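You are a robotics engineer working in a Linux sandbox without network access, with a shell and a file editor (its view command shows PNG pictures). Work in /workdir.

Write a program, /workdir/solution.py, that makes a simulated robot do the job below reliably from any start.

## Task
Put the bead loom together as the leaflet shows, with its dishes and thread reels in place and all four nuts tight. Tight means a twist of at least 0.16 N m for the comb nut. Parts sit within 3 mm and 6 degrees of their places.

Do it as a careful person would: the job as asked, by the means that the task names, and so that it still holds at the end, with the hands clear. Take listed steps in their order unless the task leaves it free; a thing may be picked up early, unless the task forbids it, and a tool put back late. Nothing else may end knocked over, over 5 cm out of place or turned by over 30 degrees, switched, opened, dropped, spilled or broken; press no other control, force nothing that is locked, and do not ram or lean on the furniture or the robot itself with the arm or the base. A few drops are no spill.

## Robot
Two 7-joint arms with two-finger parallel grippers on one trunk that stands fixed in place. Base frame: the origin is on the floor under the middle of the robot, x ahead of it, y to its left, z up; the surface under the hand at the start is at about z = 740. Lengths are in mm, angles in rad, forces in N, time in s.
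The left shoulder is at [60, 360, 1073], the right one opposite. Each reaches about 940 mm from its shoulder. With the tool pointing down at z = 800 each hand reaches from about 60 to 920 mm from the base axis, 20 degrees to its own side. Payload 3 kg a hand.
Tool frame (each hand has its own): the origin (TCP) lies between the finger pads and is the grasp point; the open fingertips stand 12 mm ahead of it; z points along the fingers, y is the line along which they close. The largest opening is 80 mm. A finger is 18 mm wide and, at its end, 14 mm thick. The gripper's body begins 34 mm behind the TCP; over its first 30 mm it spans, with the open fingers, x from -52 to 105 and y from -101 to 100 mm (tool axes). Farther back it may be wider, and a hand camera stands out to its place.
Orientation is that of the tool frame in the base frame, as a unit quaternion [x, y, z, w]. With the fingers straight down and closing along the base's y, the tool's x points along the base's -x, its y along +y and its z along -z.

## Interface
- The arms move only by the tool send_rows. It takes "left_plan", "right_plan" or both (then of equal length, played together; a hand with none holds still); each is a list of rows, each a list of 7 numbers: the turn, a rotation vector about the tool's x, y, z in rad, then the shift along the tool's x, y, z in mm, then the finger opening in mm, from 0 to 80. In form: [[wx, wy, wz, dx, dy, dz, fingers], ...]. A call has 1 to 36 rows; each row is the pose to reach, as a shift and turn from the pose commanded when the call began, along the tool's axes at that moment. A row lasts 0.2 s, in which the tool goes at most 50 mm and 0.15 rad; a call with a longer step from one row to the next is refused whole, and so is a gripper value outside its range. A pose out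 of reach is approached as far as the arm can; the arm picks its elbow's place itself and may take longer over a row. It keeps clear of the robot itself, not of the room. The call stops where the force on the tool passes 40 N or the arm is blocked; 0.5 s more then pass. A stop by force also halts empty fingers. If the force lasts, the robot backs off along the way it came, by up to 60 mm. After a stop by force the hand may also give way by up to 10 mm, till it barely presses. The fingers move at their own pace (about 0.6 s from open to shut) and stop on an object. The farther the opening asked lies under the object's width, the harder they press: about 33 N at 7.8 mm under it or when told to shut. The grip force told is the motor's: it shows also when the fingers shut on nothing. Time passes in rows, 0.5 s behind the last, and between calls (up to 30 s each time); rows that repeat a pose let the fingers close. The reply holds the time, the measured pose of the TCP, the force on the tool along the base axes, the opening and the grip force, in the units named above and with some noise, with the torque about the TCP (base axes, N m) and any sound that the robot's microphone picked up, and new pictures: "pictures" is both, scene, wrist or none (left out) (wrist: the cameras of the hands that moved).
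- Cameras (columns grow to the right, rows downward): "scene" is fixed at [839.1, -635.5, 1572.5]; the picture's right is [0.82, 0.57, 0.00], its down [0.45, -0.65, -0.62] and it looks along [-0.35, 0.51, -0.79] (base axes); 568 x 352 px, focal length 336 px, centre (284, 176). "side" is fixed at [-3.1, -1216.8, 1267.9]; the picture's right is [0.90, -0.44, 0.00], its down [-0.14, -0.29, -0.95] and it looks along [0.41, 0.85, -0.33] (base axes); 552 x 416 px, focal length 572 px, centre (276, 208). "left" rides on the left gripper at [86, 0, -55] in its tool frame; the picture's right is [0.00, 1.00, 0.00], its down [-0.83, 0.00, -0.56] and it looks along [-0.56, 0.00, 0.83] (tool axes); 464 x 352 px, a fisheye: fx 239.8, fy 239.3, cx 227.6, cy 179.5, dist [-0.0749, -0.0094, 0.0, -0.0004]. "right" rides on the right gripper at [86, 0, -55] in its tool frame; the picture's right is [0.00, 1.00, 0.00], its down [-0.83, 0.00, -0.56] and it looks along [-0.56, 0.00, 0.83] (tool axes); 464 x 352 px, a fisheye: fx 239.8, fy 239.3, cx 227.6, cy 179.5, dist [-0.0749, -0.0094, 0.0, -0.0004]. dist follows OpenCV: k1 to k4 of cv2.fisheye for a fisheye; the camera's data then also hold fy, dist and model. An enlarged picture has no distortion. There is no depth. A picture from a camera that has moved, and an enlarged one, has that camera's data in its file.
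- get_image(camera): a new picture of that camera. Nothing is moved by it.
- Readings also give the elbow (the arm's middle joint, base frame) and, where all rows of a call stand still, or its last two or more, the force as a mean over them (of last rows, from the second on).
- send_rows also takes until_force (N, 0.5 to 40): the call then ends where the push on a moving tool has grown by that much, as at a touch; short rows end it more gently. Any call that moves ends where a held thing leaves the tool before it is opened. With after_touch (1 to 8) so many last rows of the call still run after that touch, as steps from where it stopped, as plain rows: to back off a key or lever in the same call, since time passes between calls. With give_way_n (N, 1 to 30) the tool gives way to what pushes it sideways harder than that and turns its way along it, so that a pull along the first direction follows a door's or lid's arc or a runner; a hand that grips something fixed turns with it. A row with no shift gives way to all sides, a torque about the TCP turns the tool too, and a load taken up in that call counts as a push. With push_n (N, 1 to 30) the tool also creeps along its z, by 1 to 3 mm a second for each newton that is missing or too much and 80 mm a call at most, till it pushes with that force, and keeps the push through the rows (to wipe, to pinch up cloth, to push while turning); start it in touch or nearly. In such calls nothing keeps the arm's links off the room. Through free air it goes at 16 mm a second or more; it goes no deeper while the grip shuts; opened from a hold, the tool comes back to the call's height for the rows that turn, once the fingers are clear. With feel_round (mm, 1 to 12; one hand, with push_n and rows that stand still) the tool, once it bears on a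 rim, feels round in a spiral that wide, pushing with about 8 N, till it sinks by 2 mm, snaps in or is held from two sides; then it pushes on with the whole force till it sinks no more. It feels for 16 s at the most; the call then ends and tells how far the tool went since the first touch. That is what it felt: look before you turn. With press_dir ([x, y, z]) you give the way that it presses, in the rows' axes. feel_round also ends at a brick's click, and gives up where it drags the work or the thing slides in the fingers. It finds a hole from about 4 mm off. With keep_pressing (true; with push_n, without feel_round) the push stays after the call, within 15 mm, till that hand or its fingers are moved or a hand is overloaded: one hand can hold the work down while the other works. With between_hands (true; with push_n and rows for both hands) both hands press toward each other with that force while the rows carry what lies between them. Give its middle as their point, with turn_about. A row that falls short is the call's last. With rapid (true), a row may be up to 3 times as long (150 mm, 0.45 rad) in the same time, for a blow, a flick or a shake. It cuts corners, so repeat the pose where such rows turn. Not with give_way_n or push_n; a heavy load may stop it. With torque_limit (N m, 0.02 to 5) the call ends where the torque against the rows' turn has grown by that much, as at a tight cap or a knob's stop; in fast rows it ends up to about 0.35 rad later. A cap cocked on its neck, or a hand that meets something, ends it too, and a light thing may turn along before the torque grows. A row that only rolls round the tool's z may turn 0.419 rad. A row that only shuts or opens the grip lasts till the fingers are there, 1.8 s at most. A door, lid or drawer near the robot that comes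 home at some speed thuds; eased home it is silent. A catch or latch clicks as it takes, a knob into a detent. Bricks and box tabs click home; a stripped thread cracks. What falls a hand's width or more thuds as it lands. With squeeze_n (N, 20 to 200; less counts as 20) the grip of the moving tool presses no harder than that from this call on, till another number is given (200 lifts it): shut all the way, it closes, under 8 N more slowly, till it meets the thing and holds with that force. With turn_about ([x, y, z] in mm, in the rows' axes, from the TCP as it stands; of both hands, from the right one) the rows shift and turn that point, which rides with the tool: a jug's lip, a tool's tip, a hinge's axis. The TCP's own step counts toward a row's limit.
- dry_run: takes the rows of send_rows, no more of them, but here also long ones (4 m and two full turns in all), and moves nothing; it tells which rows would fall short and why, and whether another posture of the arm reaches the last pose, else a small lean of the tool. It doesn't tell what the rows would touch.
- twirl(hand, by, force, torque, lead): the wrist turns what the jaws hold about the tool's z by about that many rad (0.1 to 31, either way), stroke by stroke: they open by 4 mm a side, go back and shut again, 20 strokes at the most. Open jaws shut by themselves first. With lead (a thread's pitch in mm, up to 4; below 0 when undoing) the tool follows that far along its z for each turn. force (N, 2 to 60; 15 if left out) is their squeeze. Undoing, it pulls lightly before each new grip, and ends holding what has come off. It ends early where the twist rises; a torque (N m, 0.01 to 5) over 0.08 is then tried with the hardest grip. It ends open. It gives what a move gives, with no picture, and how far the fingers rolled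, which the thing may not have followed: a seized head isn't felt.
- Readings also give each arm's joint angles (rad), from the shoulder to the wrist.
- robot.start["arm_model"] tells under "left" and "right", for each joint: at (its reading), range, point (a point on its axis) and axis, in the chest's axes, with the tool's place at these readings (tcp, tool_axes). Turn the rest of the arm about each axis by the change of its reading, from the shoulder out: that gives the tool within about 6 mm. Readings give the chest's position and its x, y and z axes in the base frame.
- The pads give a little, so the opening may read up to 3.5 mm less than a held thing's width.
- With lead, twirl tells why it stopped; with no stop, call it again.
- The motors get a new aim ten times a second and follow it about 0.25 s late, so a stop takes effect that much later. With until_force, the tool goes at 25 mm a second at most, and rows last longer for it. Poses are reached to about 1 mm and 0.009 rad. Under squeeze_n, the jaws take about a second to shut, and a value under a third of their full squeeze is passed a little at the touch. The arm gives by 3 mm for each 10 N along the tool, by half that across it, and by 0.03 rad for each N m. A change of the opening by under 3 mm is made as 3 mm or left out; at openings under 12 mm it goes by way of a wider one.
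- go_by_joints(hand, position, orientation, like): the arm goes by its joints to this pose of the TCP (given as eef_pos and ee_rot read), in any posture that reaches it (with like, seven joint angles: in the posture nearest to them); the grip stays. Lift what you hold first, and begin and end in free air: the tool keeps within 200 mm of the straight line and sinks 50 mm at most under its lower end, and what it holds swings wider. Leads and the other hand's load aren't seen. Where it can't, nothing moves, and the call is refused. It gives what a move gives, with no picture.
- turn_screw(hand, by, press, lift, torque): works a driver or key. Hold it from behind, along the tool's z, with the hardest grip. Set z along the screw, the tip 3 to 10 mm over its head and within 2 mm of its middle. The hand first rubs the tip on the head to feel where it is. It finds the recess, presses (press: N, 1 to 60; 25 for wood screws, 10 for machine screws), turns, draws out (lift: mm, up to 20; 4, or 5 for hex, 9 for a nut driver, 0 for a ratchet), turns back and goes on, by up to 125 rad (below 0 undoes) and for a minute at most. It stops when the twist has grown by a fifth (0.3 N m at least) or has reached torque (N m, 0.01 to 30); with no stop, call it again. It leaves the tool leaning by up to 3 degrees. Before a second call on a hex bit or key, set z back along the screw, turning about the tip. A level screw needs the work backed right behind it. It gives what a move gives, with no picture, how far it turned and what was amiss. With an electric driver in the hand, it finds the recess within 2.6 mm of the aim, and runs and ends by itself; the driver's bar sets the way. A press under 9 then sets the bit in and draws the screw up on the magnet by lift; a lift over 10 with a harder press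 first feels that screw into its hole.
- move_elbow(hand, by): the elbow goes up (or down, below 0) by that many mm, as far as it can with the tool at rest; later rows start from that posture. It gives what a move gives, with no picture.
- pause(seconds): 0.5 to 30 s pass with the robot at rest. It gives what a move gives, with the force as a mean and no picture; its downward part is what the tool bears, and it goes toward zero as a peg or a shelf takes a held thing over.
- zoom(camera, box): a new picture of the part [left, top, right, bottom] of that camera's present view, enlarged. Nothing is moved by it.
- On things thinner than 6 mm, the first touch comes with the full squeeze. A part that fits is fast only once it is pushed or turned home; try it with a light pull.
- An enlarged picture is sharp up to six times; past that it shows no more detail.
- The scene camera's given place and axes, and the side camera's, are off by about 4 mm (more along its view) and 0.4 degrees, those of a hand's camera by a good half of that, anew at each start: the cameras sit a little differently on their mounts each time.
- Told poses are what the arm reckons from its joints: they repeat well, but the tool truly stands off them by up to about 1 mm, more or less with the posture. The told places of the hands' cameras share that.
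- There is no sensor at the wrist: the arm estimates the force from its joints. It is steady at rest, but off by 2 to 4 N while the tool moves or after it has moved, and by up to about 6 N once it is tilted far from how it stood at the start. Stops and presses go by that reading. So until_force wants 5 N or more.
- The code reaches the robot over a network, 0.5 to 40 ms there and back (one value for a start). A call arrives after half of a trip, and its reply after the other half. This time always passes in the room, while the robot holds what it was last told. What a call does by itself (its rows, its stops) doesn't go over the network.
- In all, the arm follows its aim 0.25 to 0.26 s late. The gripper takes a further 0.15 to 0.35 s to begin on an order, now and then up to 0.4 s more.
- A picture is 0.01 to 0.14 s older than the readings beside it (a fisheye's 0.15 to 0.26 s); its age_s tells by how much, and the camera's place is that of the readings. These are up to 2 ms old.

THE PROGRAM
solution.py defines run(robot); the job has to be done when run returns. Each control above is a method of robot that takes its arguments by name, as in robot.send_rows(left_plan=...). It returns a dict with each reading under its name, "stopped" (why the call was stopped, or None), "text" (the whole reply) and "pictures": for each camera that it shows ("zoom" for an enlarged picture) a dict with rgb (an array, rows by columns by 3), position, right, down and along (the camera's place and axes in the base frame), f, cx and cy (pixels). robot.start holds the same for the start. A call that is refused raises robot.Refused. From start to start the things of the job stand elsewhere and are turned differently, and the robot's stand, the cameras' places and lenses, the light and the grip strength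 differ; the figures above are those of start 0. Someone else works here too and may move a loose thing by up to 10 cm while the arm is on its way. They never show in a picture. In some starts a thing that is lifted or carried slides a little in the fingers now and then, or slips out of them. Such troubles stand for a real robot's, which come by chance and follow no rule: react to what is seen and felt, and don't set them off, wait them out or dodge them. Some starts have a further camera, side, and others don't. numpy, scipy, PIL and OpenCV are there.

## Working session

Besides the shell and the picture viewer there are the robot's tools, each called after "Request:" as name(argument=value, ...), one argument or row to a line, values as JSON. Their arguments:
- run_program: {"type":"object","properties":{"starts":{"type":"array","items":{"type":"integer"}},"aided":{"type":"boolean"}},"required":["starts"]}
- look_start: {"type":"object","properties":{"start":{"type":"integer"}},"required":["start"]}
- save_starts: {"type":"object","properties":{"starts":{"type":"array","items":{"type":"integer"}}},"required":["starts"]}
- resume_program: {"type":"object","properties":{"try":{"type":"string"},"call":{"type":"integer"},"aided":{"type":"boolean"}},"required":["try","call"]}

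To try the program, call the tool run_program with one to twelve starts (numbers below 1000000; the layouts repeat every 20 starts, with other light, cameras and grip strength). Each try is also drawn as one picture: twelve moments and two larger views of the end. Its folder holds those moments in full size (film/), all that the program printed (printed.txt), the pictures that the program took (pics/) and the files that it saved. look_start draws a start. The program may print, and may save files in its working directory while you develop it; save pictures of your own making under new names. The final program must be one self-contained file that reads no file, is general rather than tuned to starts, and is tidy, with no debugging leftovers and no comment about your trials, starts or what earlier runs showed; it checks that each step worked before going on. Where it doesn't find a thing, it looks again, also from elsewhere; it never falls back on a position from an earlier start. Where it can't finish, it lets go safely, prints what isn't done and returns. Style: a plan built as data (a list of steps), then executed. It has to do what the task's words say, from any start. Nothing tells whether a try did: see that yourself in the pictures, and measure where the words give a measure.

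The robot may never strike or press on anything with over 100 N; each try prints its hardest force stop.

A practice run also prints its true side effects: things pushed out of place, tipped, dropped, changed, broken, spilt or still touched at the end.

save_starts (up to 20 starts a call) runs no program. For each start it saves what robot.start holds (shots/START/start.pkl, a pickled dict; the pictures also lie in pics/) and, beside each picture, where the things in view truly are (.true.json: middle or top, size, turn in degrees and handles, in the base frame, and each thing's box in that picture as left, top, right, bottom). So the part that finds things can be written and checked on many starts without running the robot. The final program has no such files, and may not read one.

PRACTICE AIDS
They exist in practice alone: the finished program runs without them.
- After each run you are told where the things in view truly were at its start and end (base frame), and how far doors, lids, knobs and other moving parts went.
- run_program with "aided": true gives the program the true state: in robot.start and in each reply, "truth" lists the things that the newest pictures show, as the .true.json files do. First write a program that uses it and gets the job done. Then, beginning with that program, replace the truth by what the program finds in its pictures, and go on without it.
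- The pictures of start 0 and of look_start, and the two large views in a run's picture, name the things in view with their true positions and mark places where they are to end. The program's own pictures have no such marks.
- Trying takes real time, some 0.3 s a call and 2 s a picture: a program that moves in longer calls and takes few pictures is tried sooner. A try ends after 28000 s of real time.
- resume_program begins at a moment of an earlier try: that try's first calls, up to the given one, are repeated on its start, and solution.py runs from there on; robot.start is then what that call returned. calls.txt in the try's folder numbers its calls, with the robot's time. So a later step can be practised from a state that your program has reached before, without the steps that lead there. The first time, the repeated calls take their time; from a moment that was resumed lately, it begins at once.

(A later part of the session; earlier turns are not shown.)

```bash
cd /workdir/dev/src; cat 50_room* 60_survey*
```

```text
# ---------------------------------------------------------------------- room

class Relief:
    """The height of all that stands on the table, for telling what a hand would meet."""

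    CELL, ORIGIN, SIZE = 2.0, np.array([-300, -1000]), np.array([850, 1000])

    def __init__(self, things):
        self.height, self.widened = np.full(self.SIZE, TABLE_Z, np.float32), {}
        for shape, frame in things:
            for solid, faces in zip(shape.solids, shape.faces):
                cells = self.cells(apply(frame, solid))
                window = tuple(slice(low, high + 1) for low, high in zip(cells.min(0), cells.max(0)))
                places = np.moveaxis(np.mgrid[window], 0, -1) * self.CELL + self.ORIGIN
                normals = faces[:, :3] @ frame[:3, :3].T
                level = np.abs(normals[:, 2]) < 0.05
                room = normals @ frame[:3, 3] - faces[:, 3] - places @ normals[:, :2].T
                room[..., level] += 0.7 - normals[level, 2] * apply(frame, solid)[:, 2].mean()
                bounds = room[..., ~level] / normals[~level, 2]
                top, bottom = bounds[..., normals[~level, 2] > 0].min(-1), bounds[..., normals[~level, 2] < 0].max(-1)
                within = (room[..., level] > 0).all(-1) & (top > bottom)
                self.height[window] = np.maximum(self.height[window], np.where(within, top, 0))

    def cells(self, points):
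        return np.clip(((points[..., :2] - self.ORIGIN) / self.CELL).round().astype(int), 0, self.SIZE - 1)

    def under(self, points, margin=0):
        """The greatest height within `margin`, sideways, of each point; for a margin below zero, the least."""
        if margin not in self.widened:
            disc = cv2.getStructuringElement(cv2.MORPH_ELLIPSE, (2 * int(abs(margin) / self.CELL) + 1,) * 2)
            self.widened[margin] = (cv2.dilate if margin > 0 else cv2.erode)(self.height, disc)
        cells = self.cells(points)
        return self.widened[margin][cells[..., 0], cells[..., 1]]

    def gap(self, frames, points, margin):
        """For each frame, how far the points that it carries stay above things."""
        placed = points @ frames[:, :3, :3].transpose(0, 2, 1) + frames[:, None, :3, 3]
        return (placed[..., 2] - self.under(placed, margin)).min(1)

    def spare(self, tools, opening, margin, load=None):
        """For each tool pose, the height that the hand and its load have to spare; below zero they do not fit."""
        points = [apply(frame, FINGER.skin) for frame in finger_frames(opening)]
        if load:
            points.append(apply(load.frame, load.kind.shape.skin))
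        return np.minimum(self.gap(tools, np.vstack(points), margin) - 1, self.gap(tools, HAND_SKIN, margin + 2) - 3)

    def hides(self, points, eyes, margin=0):
        """Which points have something between them and the eyes (one eye, or one for each point)."""
        rays = eyes - points
        rays = rays / np.maximum(rays[..., 2:], 1)
        hidden = np.zeros(rays.shape[:-1], bool)
        for height in np.r_[2:40:4, 40:130:8]:
            samples = points + height * rays
            hidden |= samples[..., 2] < self.under(samples, margin)
        return hidden


class Room:
    """What is known of the workplace: the arms, the tray, the board, the leaflet and the parts not in a hand."""

    def __init__(self, robot):
        self.robot, self.arms = robot, [Arm(robot, name) for name in ("left", "right")]
        self.tray = self.board = self.leaflet = None
        self.parts = []
        self.failed = []  # tool poses at which something went wrong, each with the cost of trying it again

    def bounds(self):
        return [(SURROUNDINGS, self.tray)] + [(BACKDROP, self.tray)] * (self.leaflet is None)

    def fixtures(self):
        return [(TRAY, self.tray), (BOARD, self.board)] + [(LEAFLET, self.leaflet)] * (self.leaflet is not None)

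    def things(self, without=None, near=None):
        """(shape, pose) pairs of what stands on the table, or of what stands near a place."""
        things = self.fixtures() + [(part.kind.shape, part.frame) for part in self.parts if part is not without]
        return [(shape, frame) for shape, frame in things if near is None or norm(frame[:3, 3] - near) < shape.radius + 110]

    def loose(self):
        """(shape, pose) pairs of the parts that are not built onto the board."""
        return [(part.kind.shape, part.frame) for part in self.parts if not part.seated]

    def relief(self, without=None):
        return Relief(self.bounds() + self.things(without))

    def ground(self):
        """The relief of the bare tray and board."""
        return Relief(self.fixtures()[:2])

    def move_board(self, frame):
        """Take this as the board's pose; what is built on it goes along."""
        for part in self.parts:
            if part.seated:
                part.frame = frame @ invert(self.board) @ part.frame
        self.board = frame

    def arms_for(self, place):
        """The arms, the better placed one first."""
        return sorted(self.arms, key=lambda arm: arm.strain(pose(place, DOWN)) + norm(arm.pivots[0] - place) / 1000)


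# -------------------------------------------------------------------- travel

def raised(frame, level):
    return shifted(frame, Z * max(0, level - frame[2, 3]))


def cramped(arm, relief, joints):
    """Whether the wrist or the forearm comes too near to something in this posture."""
    points = arm.link_skin(joints)
    return (points[:, 2] < relief.under(points, 14)).any()


def route(arm, relief, start, joints, goal, opening, load):
    """The lowest safe way up, across and down: its corners and the joints at its end, or None."""
    for level in np.arange(min(start[2, 3], goal[2, 3]), TABLE_Z + 500, 12):
        corners = [start, raised(start, level), raised(goal, level), goal]
        across = np.array(corners[1:2] + arm.line(*corners[1:3], 14, 0.12))
        if relief.spare(across, opening, 10, load).min() > 8:
            break
    else:
        return None
    for frame in (f for a, b in zip(corners, corners[1:]) for f in arm.line(a, b, 60, 0.25)):
        joints = arm.follow(joints, frame)
        if joints is None or cramped(arm, relief, joints):
            return None
    return corners[1:], joints


def travel(room, arm, goal, relief, opening=None):
    """Take the hand to `goal`, clear of everything.  Returns False, with nothing moved, if there is no way."""
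    opening = arm.opening if opening is None else opening
    for other in room.arms:
        if other is not arm and not other.parked:
            park(room, other)
    arm.lift_elbow()
    if cramped(arm, relief, arm.joints):
        park(room, arm)
    way = route(arm, relief, arm.aim, arm.joints, goal, opening, arm.load)
    if not way or not arm.reaches(way[0]):
        return False
    arm.parked = False
    arm.tour(way[0], None if arm.load else opening)
    return True


def park(room, arm):
    """Take the hand up high, by a way that keeps the elbow off the wall, and from there home."""
    relief, high = room.relief(), TABLE_Z + 420
    arm.lift_elbow()
    stops = [pose((520, y * arm.side, high), DOWN) for y in (300, 200, 100, 0)]
    ways = (route(arm, relief, arm.aim, arm.joints, stop, arm.opening, arm.load) for stop in stops)
    way = next((way for way in ways if way and arm.reaches(way[0])), None)
    arm.tour(way[0] if way else [raised(arm.aim, high - 60)])
    arm.go_home()
    arm.parked = True


def vantage(point, yaw, slant, distance, lean):
    """The tool pose whose camera sees `point` from this far, `slant` off the vertical, with the wrist leaning away."""
    eye = point + distance * turn(Z * yaw) @ [-np.sin(slant), 0, np.cos(slant)]
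    axes = turn(Z * yaw) @ turn(Y * lean) @ DOWN
    return pose(eye - axes @ CAMERA[:3, 3], axes)


def around(place, reach):
    """Points that span a flattened ball round the place."""
    return place + reach * np.vstack([ring(1, 0, corners=8), [0.6 * Z, -0.6 * Z]])


def go_and_look(room, arm, points, yaw, slant, distance, opening=80):
    """A picture of the points from the free and open viewpoint that is nearest to the one asked for."""
    relief, middle = room.relief(), (points.min(0) + points.max(0)) / 2
    options = grid(span(np.pi, np.pi / 6)[1:], [0, 0.25, 0.5], [0, 30, 70, 120, 190], [0, 0.35][:1 + (slant < 0.4)])
    tools = np.array([vantage(middle, yaw + a, slant + (0.2 - slant) * b, distance + c, d) for a, b, c, d in options])
    opening = arm.opening if arm.load else opening
    eyes = (tools @ CAMERA)[:, None, :3, 3]
    lifted = np.c_[points[:, :2], np.maximum(points[:, 2], relief.under(points))]
    cost = np.abs(options) @ [0.3, 2 * slant, 0.012, 2] + 4 * relief.hides(lifted, eyes).mean(1)
    cost[(relief.spare(tools, opening, 10, arm.load) < 8) | np.isinf(arm.strain(tools))] = np.inf
    for i in np.argsort(cost)[:min(60, np.isfinite(cost).sum())]:
        if travel(room, arm, tools[i], relief, opening):
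            return arm.look(points)
    raise Setback(f"the {arm.name} camera finds no viewpoint")


# ------------------------------------------------------------ looking around

CLEAR_FIT = 0.6  # the share of a part's edges that must be seen to believe in it
TILES = [(x, y * s) for s in SIDES for x, y in ((-125, 125), (-125, 375), (100, 375), (100, 125))]


def place_tray(room):
    """Find the tray in the fixed cameras' and the hands' pictures."""
    pictures = room.robot.start["pictures"]
    for arm in room.arms + [None]:
        frame, match = find_tray([View(picture) for picture in pictures.values()])
        if match > 0.2:
            return frame
        if arm:
            arm.go_home()
            pictures = {name: room.robot.get_image(camera=name)["pictures"][name] for name in pictures}
    raise Setback("the tray is not to be seen")


def sight_board(room, arm):
    """The board's pose as seen from above; it may be some centimetres from where it was thought to be."""
    for yaw, reach, spin in ((0, 40, 0.12), (-arm.side, 100, 0.3)):
        view = go_and_look(room, arm, apply(room.board, box((-100, 100), (-200, 200), (BOARD_TOP,))), yaw, 0.3, 340)
        frames = [nudged(room.board, [x, y, 0, 0, 0, a]) for x, y, a in grid(span(reach, 20), span(reach, 20), span(spin, 0.015))]
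        fit = best(refine(BOARD, frame, [view], room.things()[2:], (8, 8, 5, 0.005, 0.005, 0.05), (5, 4, 3, 2, 1))
                   for frame in search(BOARD, [view], (), frames, grid(span(10, 2), span(10, 2), [0]), 4, 2))
        if fit.share > 0.5:
            return on_table(fit.frame)
    raise Setback("the board is not to be seen")


def on_table(frame):
    return pose((*frame[:2, 3], TABLE_Z), swing(frame[:3, 2], Z) @ frame[:3, :3])


def calibrate(room, arm):
    """Find how the camera really sits on the hand, from the board seen from all round and from the fingers.

    Returns the board's pose.
    """
    patch = apply(room.board, box((-66, 66), (5 * arm.side, 165 * arm.side), (BOARD_TOP,)))
    views = [go_and_look(room, arm, patch, -yaw * arm.side, slant, 190, 24)
             for yaw, slant in ((0, 0.2), (0, 0.7), (1.57, 0.5), (3, 0.3))]
    fingers = arm.look(apply(arm.tool, box((-14, 14), (-32, 32), (-12, 16))))
    values, spread = np.zeros(12), [3, 3, 3, 0.005, 0.005, 0.005, 8, 8, 1, 0.002, 0.002, 0.03]
    for reaches in ((8, 6, 4), (3, 2, 1.5), (1, 0.6, 0.6)):
        for view in views + [fingers]:
            view.camera = view.tool @ nudged(CAMERA, values[:6])
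        sightings = [(view, BOARD, nudged(room.board, values[6:]), room.loose(),
                      lambda v, tool=view.tool: invert(tool @ nudged(CAMERA, v[:6])) @ nudged(room.board, v[6:]))
                     for view in views]
        sightings += [(fingers, FINGER, fingers.tool @ at, (), lambda v, at=at: invert(nudged(CAMERA, v[:6])) @ at)
                      for at in finger_frames(fingers.opening) if reaches[0] < 2]
        values, support = adjust(sightings, values, spread, reaches)
    if np.concatenate(support).mean() < CLEAR_FIT:
        raise Setback(f"the {arm.name} camera's pictures of the board do not agree")
    arm.mount = nudged(CAMERA, values[:6])
    return on_table(nudged(room.board, values[6:]))


def find_leaflet(room, views):
    """The leaflet's pose from pictures that show its lower edge, or None."""
    def fitted(frames):
        return best(refine(LEAFLET, frame, views, (), (10, 10, 1, 0.005, 0.005, 0.05), (5, 3, 2, 1)) for frame in frames)

    frames = [room.tray @ pose((x, y, 0), turn(Z * a)) for x, y, a in grid(140 + span(40, 20), span(80, 20), span(0.24, 0.03))]
    rough = fitted(search(LEAFLET, views, (), frames, grid(span(10, 2.5), span(10, 2.5), [0]), 6, 2.5))
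    fit = fitted(shifted(rough.frame, by) for by in grid(span(8, 8), span(9, 9), [0]))
    return on_table(fit.frame) if fit.share > 0.45 else None


def likeliest_spot(room, views, ruled_out, cell=4):
    """Where the views show the most edges, of all headings, that no known thing accounts for; or None."""
    full, bare = room.relief(), room.ground()
    bins = [room.tray[i, 3] + span(reach, cell) for i, reach in enumerate((320, 600))]
    disc = cv2.getStructuringElement(cv2.MORPH_ELLIPSE, (11, 11)).astype(np.float32)
    heights, heat = TABLE_Z + np.arange(270, -3, -2), 0
    for view in views:
        rays, heading = view.sharp_edges()
        path = view.eye + rays[:, None] * (view.eye[2] - heights)[:, None]
        hits = path[np.arange(len(rays)), np.argmax(path[..., 2] <= full.under(path, 4), axis=1)]
        odd = (full.under(hits, 4) < bare.under(hits, -8) + 2) & (apply(invert(room.tray), hits)[:, 0] > TABLE_FRONT + 3)
        for place, reach in ruled_out:
            odd &= norm(hits[:, :2] - place[:2], axis=1) > reach
        lengths = odd * norm(hits - view.eye, axis=1) / view.focal
        sums = (np.histogram2d(*(hits - 10 * rays)[:, :2].T, bins, weights=lengths * w)[0] for w in (1, heading.real, heading.imag))
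        total, cosine, sine = (cv2.GaussianBlur(cv2.filter2D(s, -1, disc), (0, 0), 2) for s in sums)
        heat = np.maximum(heat, total - np.hypot(cosine, sine))
    i, j = np.unravel_index(heat.argmax(), heat.shape)
    return np.array([bins[0][i] + cell / 2, bins[1][j] + cell / 2, TABLE_Z]) if heat[i, j] > 12 else None


def inspect(room, kinds, spot, aloft, guess=None):
    """Look at the spot closely.  Returns the part of one of these kinds that lies there, or None.

    The part is sought on the ground and, with `aloft`, also on top of what stands there.
    """
    reach, ground = 20 + max(1.3 * kind.shape.radius for kind in kinds), room.ground()
    floors = [ground.under(spot, -24) - 4, min(ground.under(spot, 24), TABLE_Z + BOARD_TOP)]
    if aloft:
        floors[1] = max(floors[1], min(Relief(room.things()).under(spot, int(reach) - 20), TABLE_Z + 115))
    spot = np.r_[spot[:2], ground.under(spot) + 12]
    points = np.vstack([around(spot, reach), around(np.r_[spot[:2], max(spot[2], floors[1])], reach)])
    for arm in room.arms_for(spot):
        try:
            views = [go_and_look(room, arm, points, 0, slant, 100 + reach) for slant in (0.15, 0.8)]
            part, fit = identify(kinds, views, room.things(near=spot), spot, floors, guess)
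            if 0.5 < fit.share < 0.72:
                spot = apply(fit.frame, part.kind.shape.middle)
                views.append(go_and_look(room, arm, around(spot, reach - 15), -1.57 * arm.side, 0.7, 100 + reach))
                part, fit = identify(kinds, views, room.things(near=spot), spot, floors, part)
            return part if fit.share > CLEAR_FIT else None
        except Setback:
            continue
    return None


def look_down(room, places, yaw):
    """A picture from high above each of these places, where an arm gets there."""
    views = []
    for place in places:
        for arm in room.arms_for(place):
            try:
                views.append(go_and_look(room, arm, place + box((-130, 130), (-130, 130), (0,)), yaw * arm.side, 0.25, 340))
                break
            except Setback:
                continue
    return views


def look_for(room, kinds, last=None):
    """Find a part of each of these kinds: where the `last` was seen, round about, then all over the table."""
    wanted, tiles = list(kinds), [apply(room.tray, (x, y, 0)) for x, y in TILES]
    hollows = [(place, 30) for place in apply(room.board, RECESSES)]
    hollows += [(place, 20) for place in [*apply(room.board, MORTISES), *apply(room.tray, RACK_SLOTS)]]
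    rounds = [(tiles, 0, hollows), (tiles, -1.57, hollows), (tiles, 0.6, [])]

    def try_spot(spot, guess=None):
        part = inspect(room, wanted, spot, len(kinds) == 1, guess)
        if part:
            room.parts.append(part)
            wanted.remove(part.kind)
        return part

    if last:
        place = apply(last.frame, last.kind.shape.middle)
        try_spot(place, last)
        rounds.insert(0, ([np.r_[place[:2], TABLE_Z]], 0, hollows))
    for places, yaw, ruled_out in rounds:
        if not wanted:
            break
        views, misses = look_down(room, places, yaw), []
        if room.leaflet is None:
            room.leaflet = find_leaflet(room, views)
        while wanted and len(misses) < 2 + len(places) // 2:
            spot = likeliest_spot(room, views, ruled_out + misses)
            if spot is None:
                break
            if not try_spot(spot):
                misses.append((spot, 25))
```

```bash
cd /workdir/dev/src; cat 35_find* 40_arm*
```

```text
IMPOSSIBLE = 10


def tints(rgb):
    """Masks of the colours that matter here, for an array of pixels."""
    r, g, b = np.moveaxis(rgb.astype(np.float32) + 6, -1, 0)
    return {"blue": (b > 1.3 * r) & (b > 1.05 * g),
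            "wood": (r > 1.22 * b) & (r > 1.05 * g) & (r < 1.5 * g) & (b > 0.55 * g),
            "yellow": (g > 1.8 * b) & (r > 0.95 * g) & (r < 1.55 * g),
            "green": (g > 1.35 * r) & (g > 1.2 * b)}


def find_tray(views, cell=4.0):
    """The tray's pose to about a centimetre, from its blue mat and wooden board, and how well they match."""
    xs, ys = np.arange(-100, 1300, cell), np.arange(-900, 900, cell)
    shown = {}
    for tint, height in (("blue", MAT), ("wood", BOARD_TOP)):
        points = grid(xs, ys, [TABLE_Z + height]).reshape(len(xs), len(ys), 3)
        seen = sum(view.inside(view.project(points)) for view in views)
        shown[tint] = (sum(tints(view.colours(points))[tint] for view in views) / np.maximum(seen, 1)).astype(np.float32)
    reach = span(460, cell)
    found = (-np.inf, None)
    for yaw in span(0.6, 0.02):
        x, y, _ = (grid(reach, reach, [0]) @ turn(Z * yaw)).T.reshape(3, len(reach), len(reach))
        off_mat = np.maximum(np.abs(x - np.mean(TRAY_X)) - np.ptp(TRAY_X) / 2, np.abs(y) - TRAY_Y[1])
        off_board = np.maximum(np.abs(x) - 62, np.abs(y) - 160)
        regions = {"blue": ((off_mat < 0) & (off_board > 0), (off_mat > 0) & (off_mat < 40) | (off_board < 0)),
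                   "wood": (off_board < 0, (off_board > 0) & (off_board < 20))}
        match = sum(cv2.matchTemplate(shown[tint], (on / on.sum() - off / off.sum()).astype(np.float32), cv2.TM_CCORR)
                    for tint, (on, off) in regions.items()) / 2
        i, j = np.unravel_index(match.argmax(), match.shape)
        if match[i, j] > found[0]:
            found = match[i, j], pose((xs[i] + reach[-1], ys[j] + reach[-1], TABLE_Z), turn(Z * yaw))
    return found[::-1]



def squared(kind, frame):
    """The same pose with a round part's y axis level, or along the base's y if it stands upright."""
    if not kind.round:
        return frame
    y = unit(np.cross(Z, frame[:3, 2]) + 0.005 * Y)
    x = unit(np.cross(y, frame[:3, 2]))
    return pose(frame[:3, 3], np.c_[x, np.cross(frame[:3, 2], x), frame[:3, 2]])


def levelled(kind, fit, views, others):
    """The fit with the part lying squarely on one of its rests, if the pictures agree with that."""
    frame = squared(kind, fit.frame)
    up = max(kind.rests @ frame[:3, :3].T, key=lambda axis: axis[2])
    if angle(up, Z) < rad(30):
        frame = pose(frame[:3, 3], swing(up, Z) @ frame[:3, :3])
        level = best(refine(kind.shape, shifted(frame, Z * dz), views, others, (3, 3, 3, 0.001, 0.001, 0.05))
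                     for dz in (0, -3, 3))
        if level.evidence > fit.evidence - 0.4:
            fit = level
    return Fit(squared(kind, fit.frame), fit.support)


def awkwardness(shape, frame, relief):
    """How unlikely it is that a part lies like this: 0 if it is borne by something and not sunk into it."""
    points = apply(frame, shape.skin)
    floating = (points[:, 2] - relief.under(points, 2)).min()
    if floating > 4 or (points[:, 2] < relief.under(points) - 4).mean() > 0.4:
        return IMPOSSIBLE
    sunk = (relief.under(points, -4) - points[:, 2]).max()
    return np.clip(0.5 * (max(floating, sunk) - 1), 0, 1.2)


def coil_ripple(frame, views, others):
    """How clearly the views show the turns of a comb's coil; below zero they show a plain face in its place."""
    score = 0
    for view, (y, z) in itertools.product(views, ((0, 11.5), (-2.5, 9), (2.5, 9))):
        points = apply(frame, grid(span(19, 0.5), [y], [z]))
        seen = view.inside(view.project(points)) & ~view.blocked(points, [(COMB_BAR, frame), *others])
        if seen.mean() > 0.7:
            shade = view.colours(points[None], view.smooth(0))[0].mean(1)
            score += np.clip(np.median(np.abs(shade[3:] - shade[:-3])[seen[3:]]) - 2.5, -2.5, 5)
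    return score


def right_way_round(kind, frame, views, others):
    """The pose, turned over if the part is a comb and its coil shows on the other side."""
    if kind is WARP_COMB and coil_ripple(frame @ OVER, views, others) > coil_ripple(frame, views, others) + 2:
        return frame @ OVER
    return frame


def fit_near(kind, views, others, spot, floors, hints):
    """The best pose of such a part, however it lies, near the spot and on ground between the two `floors`.

    `hints` are poses that it is likely to have.
    """
    def likeliest(fits):
        return max(fits, key=lambda fit: fit.evidence - awkwardness(shape, fit.frame, relief) + 0.4 * (fit in hinted))

    def centred(place):
        return [pose(place - axes @ shape.middle, axes) for axes in kind.attitudes]

    shape, cell, relief = kind.shape, max(2.4, kind.shape.radius / 15), Relief(others)
    hinted = [refine(shape, frame, views, others) for frame in hints]
    fits = list(hinted)
    for floor in np.arange(floors[0], floors[1] + 1, 44):
        frames = [shifted(frame, Z * (floor - apply(frame, shape.corners)[:, 2].min())) for frame in centred(spot)]
        rough = grid(span(9 * cell, cell), span(9 * cell, cell), np.arange(0, min(floors[1] - floor, 40) + 4.1, 4))
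        fits += [refine(shape, frame, views, others, reaches=(2 * cell, 3, 2, 1.5, 1, 0.6))
                 for frame in search(shape, views, others, frames, rough, 4, cell)]
    frames = centred(apply(likeliest(fits).frame, shape.middle))
    fine = grid(span(2 * cell, cell / 2), span(2 * cell, cell / 2), span(4, 2))
    fits += [refine(shape, frame, views, others) for frame in search(shape, views, others, frames, fine, 4, cell / 2)]
    fits += [refine(shape, likeliest(fits).frame @ pose(Z * rise) @ OVER, views, others) for rise in (0, 4)]
    fit = levelled(kind, likeliest(fits), views, others)
    frame = right_way_round(kind, fit.frame, views, others)
    return Fit(frame, fit.support * (awkwardness(shape, frame, relief) < IMPOSSIBLE))


def thread_tint(frame, views):
    """The colour of the thread on the reel at `frame`."""
    wound = apply(frame, np.vstack([ring(13.1, z) for z in span(10, 2)]))
    shown = [tints(view.colours(wound[None])[0][~view.blocked(wound, [(REEL, frame)])]) for view in views]
    return max(("yellow", "green"), key=lambda tint: sum(masks[tint].sum() for masks in shown))


def identify(kinds, views, others, spot, floors, guess):
    """The part of one of these kinds that the views show near the spot, if any, and its fit."""
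    fits = {shape: fit_near(kind, views, others, spot, floors, [guess.frame] if guess and guess.kind.shape is shape else [])
            for shape, kind in {kind.shape: kind for kind in kinds}.items()}
    fit = best(fits.values())
    for kind in kinds:
        if fits[kind.shape] is fit and (not kind.tint or kind.tint == thread_tint(fit.frame, views)):
            return Part(kind, fit.frame), fit
    return None, Fit(fit.frame, np.empty(0))

# ---------------------------------------------------------------------- arms

HOME_JOINTS = np.array([0.1, -0.35, 0, 1.9, 0, np.pi - 1.55, 0.1])  # elbow up, hand high and out of the other's way


class Setback(Exception):
    """A step went wrong in a way that another attempt may mend."""


@dataclass
class Load:
    """A part in the fingers: its pose in the tool frame, the opening it was gripped at and where it came from."""

    kind: Kind
    frame: np.ndarray
    width: float
    origin: np.ndarray
    jams: int = 0


class Arm:
    """One arm: its readings, its moves, its camera and a model of its joints."""

    def __init__(self, robot, name):
        self.robot, self.name, self.side = robot, name, 1 if name == "left" else -1
        model = robot.start["arm_model"][name]
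        chest = pose(robot.start["chest position"], np.array(robot.start["chest axes"]).T)
        self.pivots, self.axes = apply(chest, model["point"]), unit(np.array(model["axis"]) @ chest[:3, :3].T)
        self.rest_tool = chest @ pose(model["tcp"], Rotation.from_matrix(np.array(model["tool_axes"]).T).as_matrix())
        self.rest_joints, self.limits = np.array(model["at"]), np.array(model["range"])
        self.lens = robot.start["pictures"][name]
        self.mount = CAMERA
        self.read(robot.start)
        self.aim, self.grip = self.tool, 80.0  # what was last commanded
        self.load = None  # what the fingers hold
        self.parked = False

    def read(self, reply):
        name = self.name
        self.tool = pose(reply[name + "_eef_pos"], Rotation.from_quat(reply[name + "_ee_rot"]).as_matrix())
        self.joints, self.force = np.array(reply[name + "_joint angles"]), np.array(reply[name + "_force"])
        self.opening = reply[name + "_gripper_width"]
        return reply

    # ---- kinematics

    def forward(self, joints):
        """The tool's pose, the joints' pivots and their axes."""
        moved, pivots, axes = np.eye(4), [], []
        for pivot, axis, change in zip(self.pivots, self.axes, joints - self.rest_joints):
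            pivots.append(apply(moved, pivot))
            axes.append(moved[:3, :3] @ axis)
            spin = turn(axis * change)
            moved = moved @ pose(pivot - spin @ pivot, spin)
        return moved @ self.rest_tool, np.array(pivots), np.array(axes)

    def follow(self, joints, goal):
        """The joints nearest to `joints` that reach `goal` with room to spare, or None."""
        for _ in range(8):
            tool, pivots, axes = self.forward(joints)
            error = np.r_[(goal[:3, 3] - tool[:3, 3]) / 400, turn_vector(goal[:3, :3] @ tool[:3, :3].T)]
            if norm(error) < 0.004:
                spare = np.minimum(joints - self.limits[:, 0], self.limits[:, 1] - joints)
                return joints if spare.min() > 0.1 and joints[3] > 0.62 else None
            slopes = np.vstack([np.cross(axes, tool[:3, 3] - pivots).T / 400, axes.T])
            joints = joints + slopes.T @ np.linalg.solve(slopes @ slopes.T + 1e-3 * np.eye(6), error)
        return None

    def strain(self, tools):
        """A cost for each of many tool poses that grows towards the ends of the arm's reach and the wrist's turn."""
        away = tools[..., :3, 3] - WRIST * tools[..., :3, 2] - self.pivots[0]
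        twist = np.arctan2(-tools[..., 0, 1], tools[..., 1, 1]) - np.arctan2(away[..., 1], away[..., 0])
        twist = np.arccos(np.cos(twist + self.side * np.pi / 4)) / 2.7
        stretch = np.abs(norm(away, axis=-1) - 560) / 230
        return np.where((stretch < 1) & (twist < 1), 0.5 * stretch ** 4 + 0.4 * twist ** 4 + 0.05 * twist, np.inf)

    def link_skin(self, joints):
        """Points round the wrist and the forearm."""
        tool, pivots, _ = self.forward(joints)
        middles = np.array([apply(tool, -WRIST * Z), *np.linspace(pivots[5], pivots[3], 6)])
        return (middles[:, None] + LINK_SKIN).reshape(-1, 3)

    def heading(self, frame):
        """The tool's lean (a turn vector) and its turn about the vertical, within the wrist's range."""
        lean = swing(-Z, frame[:3, 2])
        flat = lean.T @ frame[:3, :3] @ DOWN
        away = frame[:3, 3] - self.pivots[0]
        middle = np.arctan2(away[1], away[0]) - self.side * np.pi / 4
        return turn_vector(lean), middle + (np.arctan2(flat[1, 0], flat[0, 0]) - middle + np.pi) % (2 * np.pi) - np.pi

    def line(self, start, goal, step, turn_step=0.13):
        """Poses on the straight way from start to goal; the wrist turns the way its stops allow."""
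        (lean0, yaw0), (lean1, yaw1) = self.heading(start), self.heading(goal)
        if norm(turn_vector(invert(start) @ goal)) < 0.2:
            yaw1 = yaw0 + (yaw1 - yaw0 + np.pi) % (2 * np.pi) - np.pi
        way = goal[:3, 3] - start[:3, 3]
        count = max(1, int(np.ceil(max(norm(way) / step, (norm(lean1 - lean0) + abs(yaw1 - yaw0)) / turn_step))))
        return [pose(start[:3, 3] + way * t, turn(lean0 + (lean1 - lean0) * t) @ turn(Z * (yaw0 + (yaw1 - yaw0) * t)) @ DOWN)
                for t in np.arange(1, count + 1) / count]

    # ---- moves

    def plan(self, frames, grips):
        """Rows for these poses; their turn vectors run on smoothly past half a turn."""
        rows, last = [], np.zeros(3)
        for frame, grip in zip(frames, grips):
            step = invert(self.aim) @ frame
            short = turn_vector(step)
            last = min(short, short - 2 * np.pi * unit(short), key=lambda vector: norm(vector - last))
            rows.append([*map(float, last), *map(float, step[:3, 3]), float(grip)])
        return {self.name + "_plan": rows}

    def reaches(self, corners):
        """Whether the robot itself finds the way through these poses in reach."""
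        frames = [f for a, b in zip([self.aim] + corners, corners) for f in self.line(a, b, 400, 0.8)]
        return "fall short" not in self.robot.dry_run(**self.plan(frames, [self.grip] * len(frames)))["text"]

    def send(self, frames, grips=None, **options):
        """Play poses as rows.  Returns why the arm stopped early, or None."""
        grips = grips or [self.grip] * len(frames)
        for first in range(0, len(frames), 36):
            some = frames[first:first + 36]
            reply = self.read(self.robot.send_rows(**self.plan(some, grips[first:]), **options))
            self.grip = grips[first + len(some) - 1]
            astray = norm(self.tool[:3, 3] - some[-1][:3, 3]) > 2.5 or norm(turn_vector(invert(self.tool) @ some[-1])) > 0.02
            self.aim = self.tool if reply["stopped"] or astray else some[-1]
            if reply["stopped"]:
                return reply["stopped"]
            if first + 36 < len(frames) and norm(self.tool[:3, 3] - some[-1][:3, 3]) > 10:
                return "it fell short"
        return None

    def tour(self, corners, opening=None):
        """Go up, across and down through free air; the fingers take their opening on the way across."""
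        frames, grips = [], []
        for leg, (a, b) in enumerate(zip([self.aim] + corners, corners)):
            if leg == 1 and opening is not None:
                self.grip = float(opening)
            if leg == 1 or not np.allclose(a, b):
                rows = self.line(a, b, 45 if leg == 1 else 30) + [b]
                frames, grips = frames + rows, grips + [self.grip] * len(rows)
        self.arrive(self.send(frames + frames[-1:], grips + grips[-1:]), corners[-1])

    def move(self, goal, step=20):
        """A short straight move through free air."""
        self.arrive(self.send(self.line(self.aim, goal, step) + [goal]), goal)

    def arrive(self, stopped, goal):
        if stopped or norm(self.tool[:3, 3] - goal[:3, 3]) > 10:
            raise Setback(f"the {self.name} arm did not get where it should: {stopped}")

    def trim(self, goal):
        """Work off the error that the joints' friction leaves."""
        for _ in range(4):
            error = np.r_[goal[:3, 3] - self.tool[:3, 3], turn_vector(goal[:3, :3] @ self.tool[:3, :3].T)]
            if norm(error[:2]) < 0.35 and abs(error[2]) < 0.7 and norm(error[3:]) < 0.006:
                break
            self.move(nudged(self.aim, 0.7 * error))

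    def feel(self, goal, force, step=1.5):
        """Go slowly towards the goal.  Returns whether something pushed back on the way."""
        return self.send(self.line(self.aim, goal, step) + [goal], until_force=force) is not None

    def lift_elbow(self):
        """Bring the elbow back up if the moves so far have swung it out to one side."""
        shoulder, elbow, wrist = self.forward(self.joints)[1][[0, 3, 5]]
        if abs((elbow - shoulder) @ unit(np.cross(wrist - shoulder, Z))) > 60:
            self.read(self.robot.move_elbow(hand=self.name, by=250))

    def go_home(self):
        """From high in free air, go by the joints into the posture of rest."""
        home = self.forward(HOME_JOINTS)[0]
        reply = self.read(self.robot.go_by_joints(
            hand=self.name, position=home[:3, 3].tolist(), like=HOME_JOINTS.tolist(),
            orientation=Rotation.from_matrix(home[:3, :3]).as_quat().tolist()))
        self.aim = self.tool
        self.arrive(reply["stopped"], home)

    def set_grip(self, opening):
        self.grip = float(np.clip(opening, 0, 80))
        self.send([self.aim])

    def wait(self, seconds):
        self.read(self.robot.pause(seconds=seconds))

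    def holds(self):
        """Whether the fingers are still shut on their load."""
        return self.load is not None and self.opening > self.load.width - 5

    # ---- camera

    def hand(self):
        """The palm and the fingers as (shape, pose) pairs."""
        return [(PALM, self.tool)] + [(FINGER, self.tool @ frame) for frame in finger_frames(self.opening)]

    def look(self, points):
        """An enlarged picture that takes in these points."""
        self.wait(0.5)
        whole = View(self.lens, self.tool @ self.mount)
        pixels = whole.project(points)
        low = np.clip(pixels.min(0), 0, whole.size - 40).astype(int)
        high = np.clip(pixels.max(0), low + 40, whole.size).astype(int)
        picture = self.robot.zoom(camera=self.name, box=[*map(int, low), *map(int, high)])["pictures"]["zoom"]
        self.tool = pose(self.tool[:3, 3], camera_pose(picture)[:3, :3] @ CAMERA[:3, :3].T)
        held = [(self.load.kind.shape, self.tool @ self.load.frame)] if self.load else []
        view = View(picture, self.tool @ self.mount, self.hand() + held)
        view.tool, view.opening = self.tool, self.opening
        return view
```

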